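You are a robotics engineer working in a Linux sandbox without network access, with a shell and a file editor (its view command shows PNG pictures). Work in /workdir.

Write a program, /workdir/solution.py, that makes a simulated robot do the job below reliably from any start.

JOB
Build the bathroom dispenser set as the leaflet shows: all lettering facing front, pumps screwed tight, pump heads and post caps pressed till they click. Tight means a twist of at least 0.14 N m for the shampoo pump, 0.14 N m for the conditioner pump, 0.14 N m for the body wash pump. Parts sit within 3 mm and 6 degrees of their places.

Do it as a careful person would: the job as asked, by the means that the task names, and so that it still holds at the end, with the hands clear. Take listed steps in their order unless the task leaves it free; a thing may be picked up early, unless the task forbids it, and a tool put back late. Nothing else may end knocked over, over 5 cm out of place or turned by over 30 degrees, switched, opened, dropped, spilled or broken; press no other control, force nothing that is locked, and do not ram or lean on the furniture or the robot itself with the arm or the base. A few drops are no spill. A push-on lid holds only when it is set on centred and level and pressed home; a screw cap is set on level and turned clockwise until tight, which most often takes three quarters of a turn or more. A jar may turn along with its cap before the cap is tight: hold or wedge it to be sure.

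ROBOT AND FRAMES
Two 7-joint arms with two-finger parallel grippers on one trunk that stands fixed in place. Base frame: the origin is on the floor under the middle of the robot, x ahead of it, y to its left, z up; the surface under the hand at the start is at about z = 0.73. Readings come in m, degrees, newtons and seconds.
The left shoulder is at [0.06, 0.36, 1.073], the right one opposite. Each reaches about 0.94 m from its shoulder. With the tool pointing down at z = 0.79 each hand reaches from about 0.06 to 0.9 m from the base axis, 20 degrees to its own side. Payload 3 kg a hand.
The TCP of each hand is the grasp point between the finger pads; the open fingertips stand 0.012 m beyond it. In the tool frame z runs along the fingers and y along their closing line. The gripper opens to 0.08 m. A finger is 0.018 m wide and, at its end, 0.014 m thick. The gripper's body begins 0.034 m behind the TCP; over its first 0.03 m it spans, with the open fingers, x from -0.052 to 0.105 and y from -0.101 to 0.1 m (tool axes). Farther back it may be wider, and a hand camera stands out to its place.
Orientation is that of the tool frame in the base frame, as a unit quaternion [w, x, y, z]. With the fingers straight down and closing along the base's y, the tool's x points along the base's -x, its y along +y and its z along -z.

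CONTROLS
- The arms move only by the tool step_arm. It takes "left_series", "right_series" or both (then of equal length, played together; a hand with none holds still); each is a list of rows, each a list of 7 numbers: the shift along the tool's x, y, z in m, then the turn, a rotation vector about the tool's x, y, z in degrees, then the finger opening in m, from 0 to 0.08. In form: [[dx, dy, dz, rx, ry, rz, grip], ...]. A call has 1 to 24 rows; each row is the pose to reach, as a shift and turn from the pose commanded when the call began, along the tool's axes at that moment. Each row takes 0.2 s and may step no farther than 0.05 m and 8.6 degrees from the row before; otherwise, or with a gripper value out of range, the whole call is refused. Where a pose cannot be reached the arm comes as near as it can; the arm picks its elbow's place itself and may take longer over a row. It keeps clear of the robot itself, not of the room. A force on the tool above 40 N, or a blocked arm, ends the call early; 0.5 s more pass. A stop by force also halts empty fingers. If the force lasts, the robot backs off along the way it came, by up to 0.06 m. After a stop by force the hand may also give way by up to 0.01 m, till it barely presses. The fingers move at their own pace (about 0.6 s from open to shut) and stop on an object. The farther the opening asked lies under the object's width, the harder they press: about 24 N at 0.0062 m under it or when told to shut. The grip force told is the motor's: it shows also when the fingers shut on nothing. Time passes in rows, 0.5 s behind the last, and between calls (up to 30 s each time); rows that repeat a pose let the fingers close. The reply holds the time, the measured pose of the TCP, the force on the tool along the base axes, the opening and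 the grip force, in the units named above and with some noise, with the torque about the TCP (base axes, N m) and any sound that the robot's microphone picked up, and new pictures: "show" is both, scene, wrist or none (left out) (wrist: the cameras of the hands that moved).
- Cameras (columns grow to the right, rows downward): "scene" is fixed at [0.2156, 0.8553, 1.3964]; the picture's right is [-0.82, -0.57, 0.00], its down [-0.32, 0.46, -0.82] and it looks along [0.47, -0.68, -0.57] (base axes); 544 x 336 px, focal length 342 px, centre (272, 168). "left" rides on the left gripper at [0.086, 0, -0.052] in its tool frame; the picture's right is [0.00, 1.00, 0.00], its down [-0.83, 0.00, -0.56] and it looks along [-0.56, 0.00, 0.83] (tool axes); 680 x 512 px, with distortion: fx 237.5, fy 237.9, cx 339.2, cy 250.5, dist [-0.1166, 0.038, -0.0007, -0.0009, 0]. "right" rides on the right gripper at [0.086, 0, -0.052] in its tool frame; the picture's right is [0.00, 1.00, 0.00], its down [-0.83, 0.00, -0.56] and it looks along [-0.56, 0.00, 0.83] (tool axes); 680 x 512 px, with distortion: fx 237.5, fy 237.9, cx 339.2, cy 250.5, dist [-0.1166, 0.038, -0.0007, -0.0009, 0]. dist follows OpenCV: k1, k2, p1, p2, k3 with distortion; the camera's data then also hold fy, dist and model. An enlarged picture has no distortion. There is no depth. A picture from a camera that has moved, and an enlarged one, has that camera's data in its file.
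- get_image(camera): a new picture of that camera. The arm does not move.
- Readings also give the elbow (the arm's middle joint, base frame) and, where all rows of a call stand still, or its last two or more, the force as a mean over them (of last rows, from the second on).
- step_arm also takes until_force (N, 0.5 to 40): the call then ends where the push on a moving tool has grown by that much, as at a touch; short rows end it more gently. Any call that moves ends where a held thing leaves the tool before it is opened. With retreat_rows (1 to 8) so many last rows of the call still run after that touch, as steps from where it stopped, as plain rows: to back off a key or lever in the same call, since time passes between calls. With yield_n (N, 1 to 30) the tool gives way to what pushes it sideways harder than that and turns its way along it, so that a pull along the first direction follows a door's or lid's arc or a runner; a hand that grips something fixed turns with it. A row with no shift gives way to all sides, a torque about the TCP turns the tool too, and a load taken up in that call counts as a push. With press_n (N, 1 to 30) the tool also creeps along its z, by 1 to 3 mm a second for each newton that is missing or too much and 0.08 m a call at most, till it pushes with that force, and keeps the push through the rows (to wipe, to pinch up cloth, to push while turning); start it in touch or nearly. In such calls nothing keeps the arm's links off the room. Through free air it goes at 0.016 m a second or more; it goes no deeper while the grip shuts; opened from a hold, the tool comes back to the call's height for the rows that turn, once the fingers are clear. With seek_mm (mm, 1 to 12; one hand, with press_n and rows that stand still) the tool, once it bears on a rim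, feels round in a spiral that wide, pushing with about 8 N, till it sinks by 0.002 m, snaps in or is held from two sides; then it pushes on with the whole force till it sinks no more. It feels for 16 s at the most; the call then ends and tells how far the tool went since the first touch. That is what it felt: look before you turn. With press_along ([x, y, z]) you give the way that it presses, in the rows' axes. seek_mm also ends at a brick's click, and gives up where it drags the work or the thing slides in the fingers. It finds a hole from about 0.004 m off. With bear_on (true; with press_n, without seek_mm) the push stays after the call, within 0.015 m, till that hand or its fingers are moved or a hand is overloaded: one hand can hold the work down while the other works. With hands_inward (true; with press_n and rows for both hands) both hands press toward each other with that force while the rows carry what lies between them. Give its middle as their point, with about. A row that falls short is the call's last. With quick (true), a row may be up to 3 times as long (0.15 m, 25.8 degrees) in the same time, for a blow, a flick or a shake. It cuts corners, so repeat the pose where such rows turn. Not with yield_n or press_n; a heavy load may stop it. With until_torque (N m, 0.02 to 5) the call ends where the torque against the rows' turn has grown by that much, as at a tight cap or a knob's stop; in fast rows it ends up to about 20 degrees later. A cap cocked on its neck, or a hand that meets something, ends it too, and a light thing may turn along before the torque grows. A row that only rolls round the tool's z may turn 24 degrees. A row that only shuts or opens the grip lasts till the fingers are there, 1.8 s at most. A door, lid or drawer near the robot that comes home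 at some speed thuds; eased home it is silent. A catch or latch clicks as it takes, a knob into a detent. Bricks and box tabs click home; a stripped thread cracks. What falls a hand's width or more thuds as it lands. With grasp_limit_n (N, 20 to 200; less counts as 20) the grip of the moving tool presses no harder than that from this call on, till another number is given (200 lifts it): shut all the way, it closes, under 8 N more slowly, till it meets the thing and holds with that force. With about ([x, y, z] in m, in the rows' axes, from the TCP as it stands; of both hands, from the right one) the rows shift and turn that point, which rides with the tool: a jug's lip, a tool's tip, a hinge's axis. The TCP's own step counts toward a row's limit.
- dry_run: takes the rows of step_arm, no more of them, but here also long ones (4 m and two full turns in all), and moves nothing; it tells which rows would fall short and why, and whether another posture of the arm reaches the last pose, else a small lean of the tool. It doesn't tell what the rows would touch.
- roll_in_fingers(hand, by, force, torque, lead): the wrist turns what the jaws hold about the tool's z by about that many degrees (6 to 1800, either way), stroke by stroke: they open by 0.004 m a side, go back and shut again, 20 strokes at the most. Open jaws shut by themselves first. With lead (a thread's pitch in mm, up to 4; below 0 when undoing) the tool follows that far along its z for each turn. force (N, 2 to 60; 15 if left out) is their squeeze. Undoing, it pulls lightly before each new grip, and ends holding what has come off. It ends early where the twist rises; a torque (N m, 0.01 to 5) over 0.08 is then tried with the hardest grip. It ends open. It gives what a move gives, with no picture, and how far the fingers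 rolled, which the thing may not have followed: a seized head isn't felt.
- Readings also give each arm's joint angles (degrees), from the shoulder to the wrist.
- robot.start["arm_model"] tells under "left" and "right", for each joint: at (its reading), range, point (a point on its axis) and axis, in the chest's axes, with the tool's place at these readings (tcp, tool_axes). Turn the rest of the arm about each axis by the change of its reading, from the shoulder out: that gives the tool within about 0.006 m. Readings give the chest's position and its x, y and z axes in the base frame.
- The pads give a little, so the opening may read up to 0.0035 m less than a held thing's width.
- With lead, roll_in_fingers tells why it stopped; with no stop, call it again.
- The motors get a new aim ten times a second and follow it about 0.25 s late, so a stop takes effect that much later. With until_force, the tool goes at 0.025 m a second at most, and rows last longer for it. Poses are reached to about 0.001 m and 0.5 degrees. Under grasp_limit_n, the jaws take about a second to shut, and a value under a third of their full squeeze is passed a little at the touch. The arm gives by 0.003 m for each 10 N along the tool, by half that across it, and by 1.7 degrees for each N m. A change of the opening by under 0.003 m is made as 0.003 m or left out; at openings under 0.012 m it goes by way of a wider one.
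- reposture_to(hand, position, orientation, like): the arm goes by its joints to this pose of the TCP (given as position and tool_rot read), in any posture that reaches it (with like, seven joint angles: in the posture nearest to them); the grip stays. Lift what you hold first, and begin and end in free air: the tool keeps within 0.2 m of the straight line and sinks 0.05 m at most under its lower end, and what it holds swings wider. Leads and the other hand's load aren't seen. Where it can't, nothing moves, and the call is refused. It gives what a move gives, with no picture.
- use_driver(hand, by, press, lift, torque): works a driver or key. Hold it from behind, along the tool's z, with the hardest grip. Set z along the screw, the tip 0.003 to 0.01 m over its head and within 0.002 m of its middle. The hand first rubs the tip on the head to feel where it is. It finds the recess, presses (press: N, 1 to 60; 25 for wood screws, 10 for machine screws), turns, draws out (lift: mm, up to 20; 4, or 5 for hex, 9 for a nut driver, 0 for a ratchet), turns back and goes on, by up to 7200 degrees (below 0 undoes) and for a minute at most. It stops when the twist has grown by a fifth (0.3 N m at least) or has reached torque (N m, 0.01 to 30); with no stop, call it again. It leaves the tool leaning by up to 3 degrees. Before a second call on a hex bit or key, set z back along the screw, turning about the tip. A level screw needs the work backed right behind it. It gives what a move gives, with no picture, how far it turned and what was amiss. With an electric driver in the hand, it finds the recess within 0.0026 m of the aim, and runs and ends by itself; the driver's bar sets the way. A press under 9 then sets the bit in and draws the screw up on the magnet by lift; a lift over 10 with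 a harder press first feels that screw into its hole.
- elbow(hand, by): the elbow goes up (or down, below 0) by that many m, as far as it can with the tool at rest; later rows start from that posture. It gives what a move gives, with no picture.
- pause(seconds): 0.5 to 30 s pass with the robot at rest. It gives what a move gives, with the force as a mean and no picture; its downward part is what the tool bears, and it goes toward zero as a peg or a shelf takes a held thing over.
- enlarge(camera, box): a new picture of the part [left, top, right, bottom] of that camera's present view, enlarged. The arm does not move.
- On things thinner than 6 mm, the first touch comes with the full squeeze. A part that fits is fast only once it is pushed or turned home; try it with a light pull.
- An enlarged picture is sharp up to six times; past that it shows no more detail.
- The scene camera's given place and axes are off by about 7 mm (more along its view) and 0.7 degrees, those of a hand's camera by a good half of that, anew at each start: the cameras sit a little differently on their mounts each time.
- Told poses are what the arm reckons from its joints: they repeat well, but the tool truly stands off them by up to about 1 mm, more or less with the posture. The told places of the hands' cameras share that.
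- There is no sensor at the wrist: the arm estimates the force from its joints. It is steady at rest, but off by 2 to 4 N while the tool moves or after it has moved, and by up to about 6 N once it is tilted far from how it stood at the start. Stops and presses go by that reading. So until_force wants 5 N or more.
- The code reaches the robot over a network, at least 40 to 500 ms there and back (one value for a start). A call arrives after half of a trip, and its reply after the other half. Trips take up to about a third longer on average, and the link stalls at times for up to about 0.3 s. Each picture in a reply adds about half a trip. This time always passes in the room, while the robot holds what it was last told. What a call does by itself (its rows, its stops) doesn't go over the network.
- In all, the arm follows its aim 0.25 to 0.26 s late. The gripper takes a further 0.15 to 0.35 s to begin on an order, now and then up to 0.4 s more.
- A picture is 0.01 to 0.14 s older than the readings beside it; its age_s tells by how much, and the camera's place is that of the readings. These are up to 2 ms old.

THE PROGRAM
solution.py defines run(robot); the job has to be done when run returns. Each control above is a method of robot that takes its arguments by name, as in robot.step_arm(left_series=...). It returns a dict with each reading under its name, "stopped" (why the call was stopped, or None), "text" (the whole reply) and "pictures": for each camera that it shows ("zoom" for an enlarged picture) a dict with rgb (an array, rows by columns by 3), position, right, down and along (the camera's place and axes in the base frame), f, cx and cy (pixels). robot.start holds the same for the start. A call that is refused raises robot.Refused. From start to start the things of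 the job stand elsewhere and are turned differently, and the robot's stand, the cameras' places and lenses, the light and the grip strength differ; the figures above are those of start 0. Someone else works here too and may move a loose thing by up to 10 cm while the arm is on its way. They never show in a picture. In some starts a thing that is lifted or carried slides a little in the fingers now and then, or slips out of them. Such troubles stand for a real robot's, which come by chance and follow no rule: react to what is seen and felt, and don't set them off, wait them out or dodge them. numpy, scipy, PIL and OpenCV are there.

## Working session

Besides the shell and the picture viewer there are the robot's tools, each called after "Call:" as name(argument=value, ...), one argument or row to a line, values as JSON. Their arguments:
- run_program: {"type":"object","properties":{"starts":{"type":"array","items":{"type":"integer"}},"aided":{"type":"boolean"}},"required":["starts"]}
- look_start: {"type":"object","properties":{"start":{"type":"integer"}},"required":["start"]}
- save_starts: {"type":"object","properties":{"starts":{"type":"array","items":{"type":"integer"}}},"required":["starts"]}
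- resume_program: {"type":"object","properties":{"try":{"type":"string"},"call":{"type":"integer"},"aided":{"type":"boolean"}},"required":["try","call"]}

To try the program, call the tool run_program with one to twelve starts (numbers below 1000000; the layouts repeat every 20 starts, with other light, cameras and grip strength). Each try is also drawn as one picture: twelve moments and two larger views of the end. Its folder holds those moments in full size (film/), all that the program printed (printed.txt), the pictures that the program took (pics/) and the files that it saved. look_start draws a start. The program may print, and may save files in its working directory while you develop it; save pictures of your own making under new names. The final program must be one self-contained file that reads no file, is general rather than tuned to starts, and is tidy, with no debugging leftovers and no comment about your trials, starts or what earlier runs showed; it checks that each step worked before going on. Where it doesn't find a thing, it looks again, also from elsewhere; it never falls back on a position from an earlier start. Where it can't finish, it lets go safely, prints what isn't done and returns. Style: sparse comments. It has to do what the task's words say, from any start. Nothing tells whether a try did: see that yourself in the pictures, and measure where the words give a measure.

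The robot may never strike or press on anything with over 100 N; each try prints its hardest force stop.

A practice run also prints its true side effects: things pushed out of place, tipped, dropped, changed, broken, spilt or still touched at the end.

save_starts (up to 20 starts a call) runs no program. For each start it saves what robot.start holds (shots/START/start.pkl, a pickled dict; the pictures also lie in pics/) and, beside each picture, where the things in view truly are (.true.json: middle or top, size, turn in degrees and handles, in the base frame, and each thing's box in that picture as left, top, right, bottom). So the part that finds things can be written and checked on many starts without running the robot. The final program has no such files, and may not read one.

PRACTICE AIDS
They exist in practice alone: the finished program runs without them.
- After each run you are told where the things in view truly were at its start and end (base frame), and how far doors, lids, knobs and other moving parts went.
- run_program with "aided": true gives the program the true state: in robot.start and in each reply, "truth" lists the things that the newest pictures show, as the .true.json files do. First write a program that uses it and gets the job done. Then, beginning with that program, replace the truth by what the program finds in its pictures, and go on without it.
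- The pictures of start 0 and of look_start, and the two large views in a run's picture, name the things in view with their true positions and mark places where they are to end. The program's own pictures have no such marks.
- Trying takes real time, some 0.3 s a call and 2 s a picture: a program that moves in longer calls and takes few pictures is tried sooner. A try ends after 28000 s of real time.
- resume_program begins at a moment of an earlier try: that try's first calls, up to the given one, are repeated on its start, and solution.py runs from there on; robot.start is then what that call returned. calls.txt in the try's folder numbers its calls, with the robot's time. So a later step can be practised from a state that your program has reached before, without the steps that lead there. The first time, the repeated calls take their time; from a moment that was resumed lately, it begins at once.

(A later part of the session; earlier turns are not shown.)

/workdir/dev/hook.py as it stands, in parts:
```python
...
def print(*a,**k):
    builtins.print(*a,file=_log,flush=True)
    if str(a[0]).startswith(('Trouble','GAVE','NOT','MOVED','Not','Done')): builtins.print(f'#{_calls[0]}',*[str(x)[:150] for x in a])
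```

View /workdir/runs/058_start218/film.png

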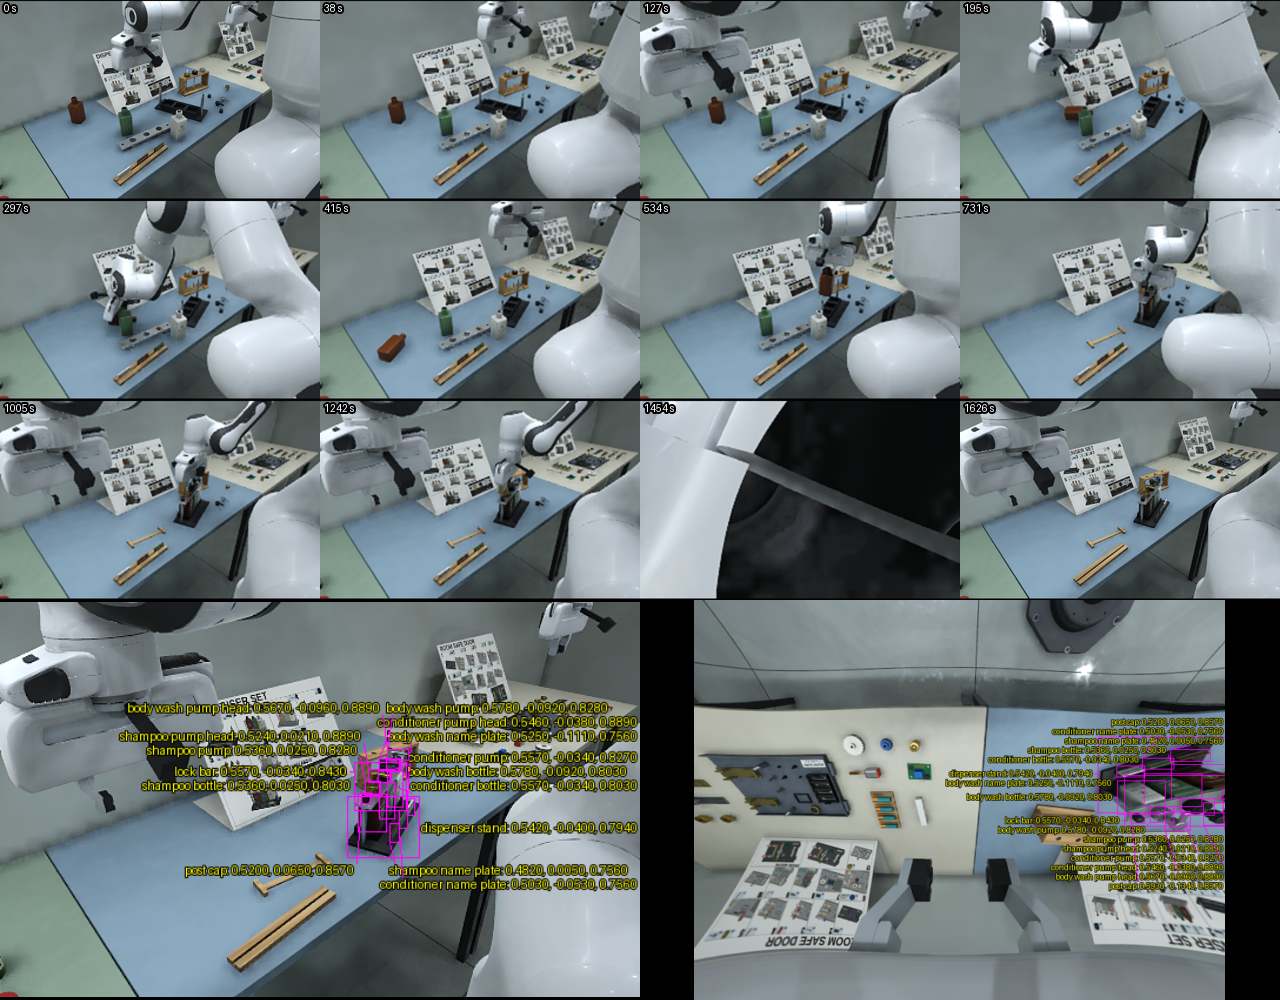

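View /workdir/runs/058_start216/film.png

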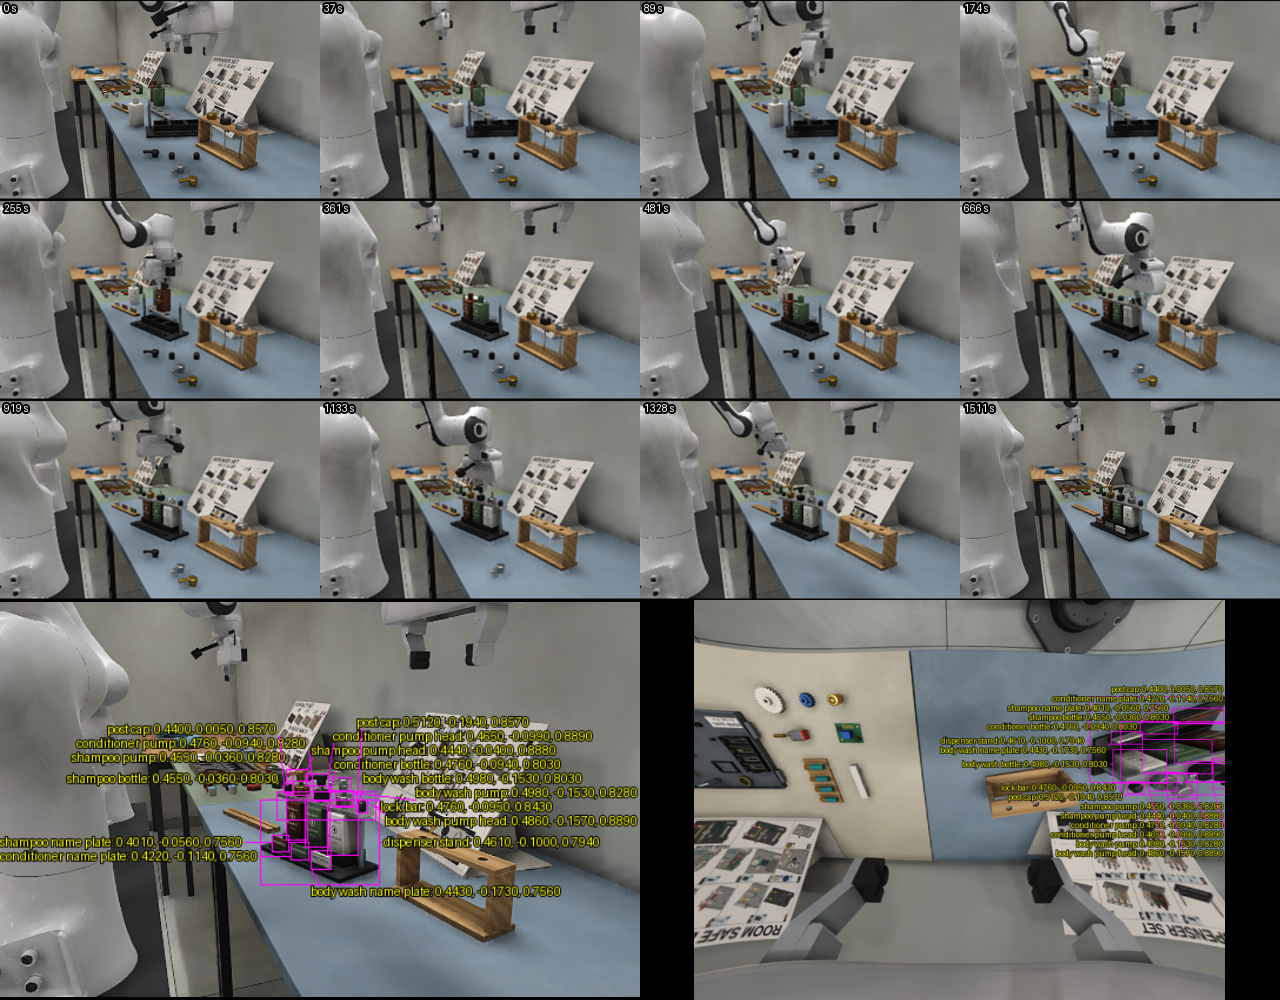

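```bash
cd /workdir; ls runs/058_start218; ls runs/058_start218/film; for d in runs/057_start2* runs/058_start2*; do echo "== $d"; cat $d/printed.txt; done; grep -n "roll_in\|until_torque" runs/058_start218/calls.txt | cut -c1-260 | head -30
```

```text
calls.txt
film
film.png
pics
printed.txt
solution.py
00_0s.png
01_38s.png
02_127s.png
03_195s.png
04_297s.png
05_415s.png
06_534s.png
07_731s.png
08_1005s.png
09_1242s.png
10_1454s.png
11_1626s.png
== runs/057_start208
Done: the set is built.
== runs/057_start209
Done: the set is built.
== runs/057_start210
Trouble: the conditioner name plate was not gripped.
Trouble: the conditioner name plate slipped out of the fingers.
Done: the set is built.
== runs/057_start211
Trouble: the left arm fell short by 8 mm and 1 degrees.
Trouble: the left arm fell short by 273 mm and 4 degrees.
Done: the set is built.
== runs/057_start212
Done: the set is built.
== runs/057_start213
Trouble: the conditioner bottle slipped out of the fingers.
Done: the set is built.
== runs/057_start214
Done: the set is built.
== runs/057_start215
Trouble: the conditioner name plate slipped out of the fingers.
Done: the set is built.
== runs/058_start216
Trouble: the body wash bottle slipped out of the fingers.
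Done: the set is built.
== runs/058_start217
Done: the set is built.
== runs/058_start218
Trouble: the shampoo bottle slipped out of the fingers.
Trouble: something is in the way of the shampoo bottle.
Done: the set is built.
== runs/058_start219
Done: the set is built.
```

```bash
cd /workdir; cat > /tmp/fit.py <<'E'
import numpy as np
R={216:dict(stand=(.461,-.1,-70),b=[(.455,-.036,-69),(.476,-.094,-69),(.498,-.153,-69)],p=[(.401,-.056,-70),(.422,-.114,-70),(.443,-.173,-70)],h=[(.444,-.04,-69),(.465,-.099,-69),(.486,-.157,-70)]),
217:dict(stand=(.54,.08,-110),b=[(.577,.133,-110),(.556,.075,-110),(.534,.016,-109)],p=[(.523,.152,-111),(.502,.094,-110),(.481,.035,-110)],h=[(.566,.137,-112),(.544,.079,-109),(.523,.02,-109)]),
218:dict(stand=(.542,-.04,-70),b=[(.536,.025,-70),(.557,-.034,-69),(.578,-.092,-69)],p=[(.482,.005,-70),(.503,-.053,-70),(.525,-.111,-70)],h=[(.524,.021,-70),(.546,-.038,-71),(.567,-.096,-71)]),
219:dict(stand=(.607,.03,-83),b=[(.616,.094,-83),(.623,.032,-83),(.631,-.029,-82)],p=[(.558,.086,-83),(.566,.025,-83),(.574,-.037,-83)],h=[(.604,.093,-83),(.611,.031,-83),(.619,-.031,-82)])}
for s,r in R.items():
    x,y,a=r['stand'];c,n=np.cos(np.radians(a)),np.sin(np.radians(a))
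    print(s,{k:[(round(1e3*(c*(u-x)+n*(v-y)),1),round(1e3*(-n*(u-x)+c*(v-y)),1),w-a) for u,v,w in r[k]] for k in 'bph'})
E
python3 /tmp/fit.py | sed 's/np.float64//g'; head -3 runs/058_start218/calls.txt | cut -c1-200; grep -n "until_torque\|TIGHT\|0\.3)" solution.py | head; cmp solution.py runs/058_start218/solution.py && echo unchanged
```

```text
216 {'b': [((-62.2), (16.3), 1), ((-0.5), (16.1), 1), ((62.5), (16.6), 1)], 'p': [((-61.9), (-41.3), 0), ((-0.2), (-41.4), 0), ((62.4), (-41.9), 0)], 'h': [((-62.2), (4.5), 1), ((0.4), (4.1), 1), ((62.1), (4.0), 0)]}
217 {'b': [((-62.5), (16.6), 0), ((-0.8), (16.7), 0), ((62.2), (16.3), 1)], 'p': [((-61.8), (-40.6), -1), ((-0.2), (-40.5), 0), ((62.5), (-40.1), 0)], 'h': [((-62.5), (4.9), -2), ((-0.4), (4.1), 1), ((62.2), (4.5), 1)]}
218 {'b': [((-63.1), (16.6), 0), ((-0.5), (16.1), 1), ((61.2), (16.0), 1)], 'p': [((-62.8), (-41.0), 0), ((-1.1), (-41.1), 0), ((60.9), (-40.3), 0)], 'h': [((-63.5), (3.9), 0), ((-0.5), (4.4), -1), ((61.2), (4.3), -1)]}
219 {'b': [((-62.4), (16.7), 0), ((-0.0), (16.1), 0), ((61.5), (16.6), 1)], 'p': [((-61.6), (-41.8), 0), ((-0.0), (-41.3), 0), ((62.5), (-40.9), 0)], 'h': [((-62.9), (4.7), 0), ((-0.5), (4.1), 0), ((62.0), (4.5), 1)]}
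1 4.2 s step_arm
2 6.9 s step_arm
3 7.0 s enlarge
422:    s = Shape(4).box(0, 0, 0, FLOOR, 240, 100, foot=0.3)
469:    s = Shape(1.2).box(0, 0, 0, 28, 50, 4, foot=0.3)
476:    s = Shape(4).box(0, 0, 92, 100, 190, 44, foot=0.5).box(0, 0, 0, 10, 190, 64, foot=0.3)
481:    s = Shape(4).box(0, 0, 0, 11, 230, 34, foot=0.3)
781:BROWN, GREEN = Colour(0.62, -0.45, 0.24, -4, -0.3, 0.3), Colour(-0.14, -0.38, 0.13, -2, 0.3, 0.4)
907:            Lie((46, 46, 70), tumbled((0, 14, 28, 42), (0, 14, 30), (0, 45)), 0.3)]
912:              + flank_grasps(23.1, (110,), (90, 72, 108, 55, 125), 2, 0.3)
924:    grasps = top_grasps(18, 16) + top_grasps(18, 17, (0, 10), (-10, 10, -20, 20, -30, 35), dislike=0.3)
944:              + top_grasps(24, 18, (90, 270, 62, 118, 242, 298), (-10, 10, -20, 20, -30, 35), dislike=0.3))
1325:        return arm.within_reach(raised(T, max(lift, 0)), 0.3)
unchanged
```

View /workdir/runs/058_start216/film/11_1511s.png

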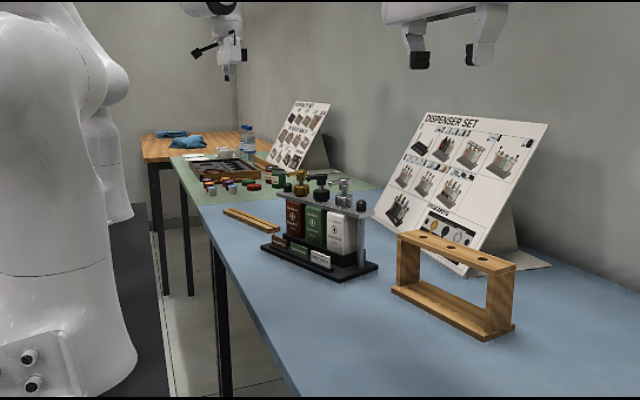

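```bash
cd /workdir; grep -n -i "torque" solution.py | cut -c1-200
```

```text
576:        self.force, self.torque, self.joints = read('wrist_force'), read('torque'), read('joint angles')
2130:            stopped = arm.play(strokes + strokes[-1:], until_torque=0.3)
```

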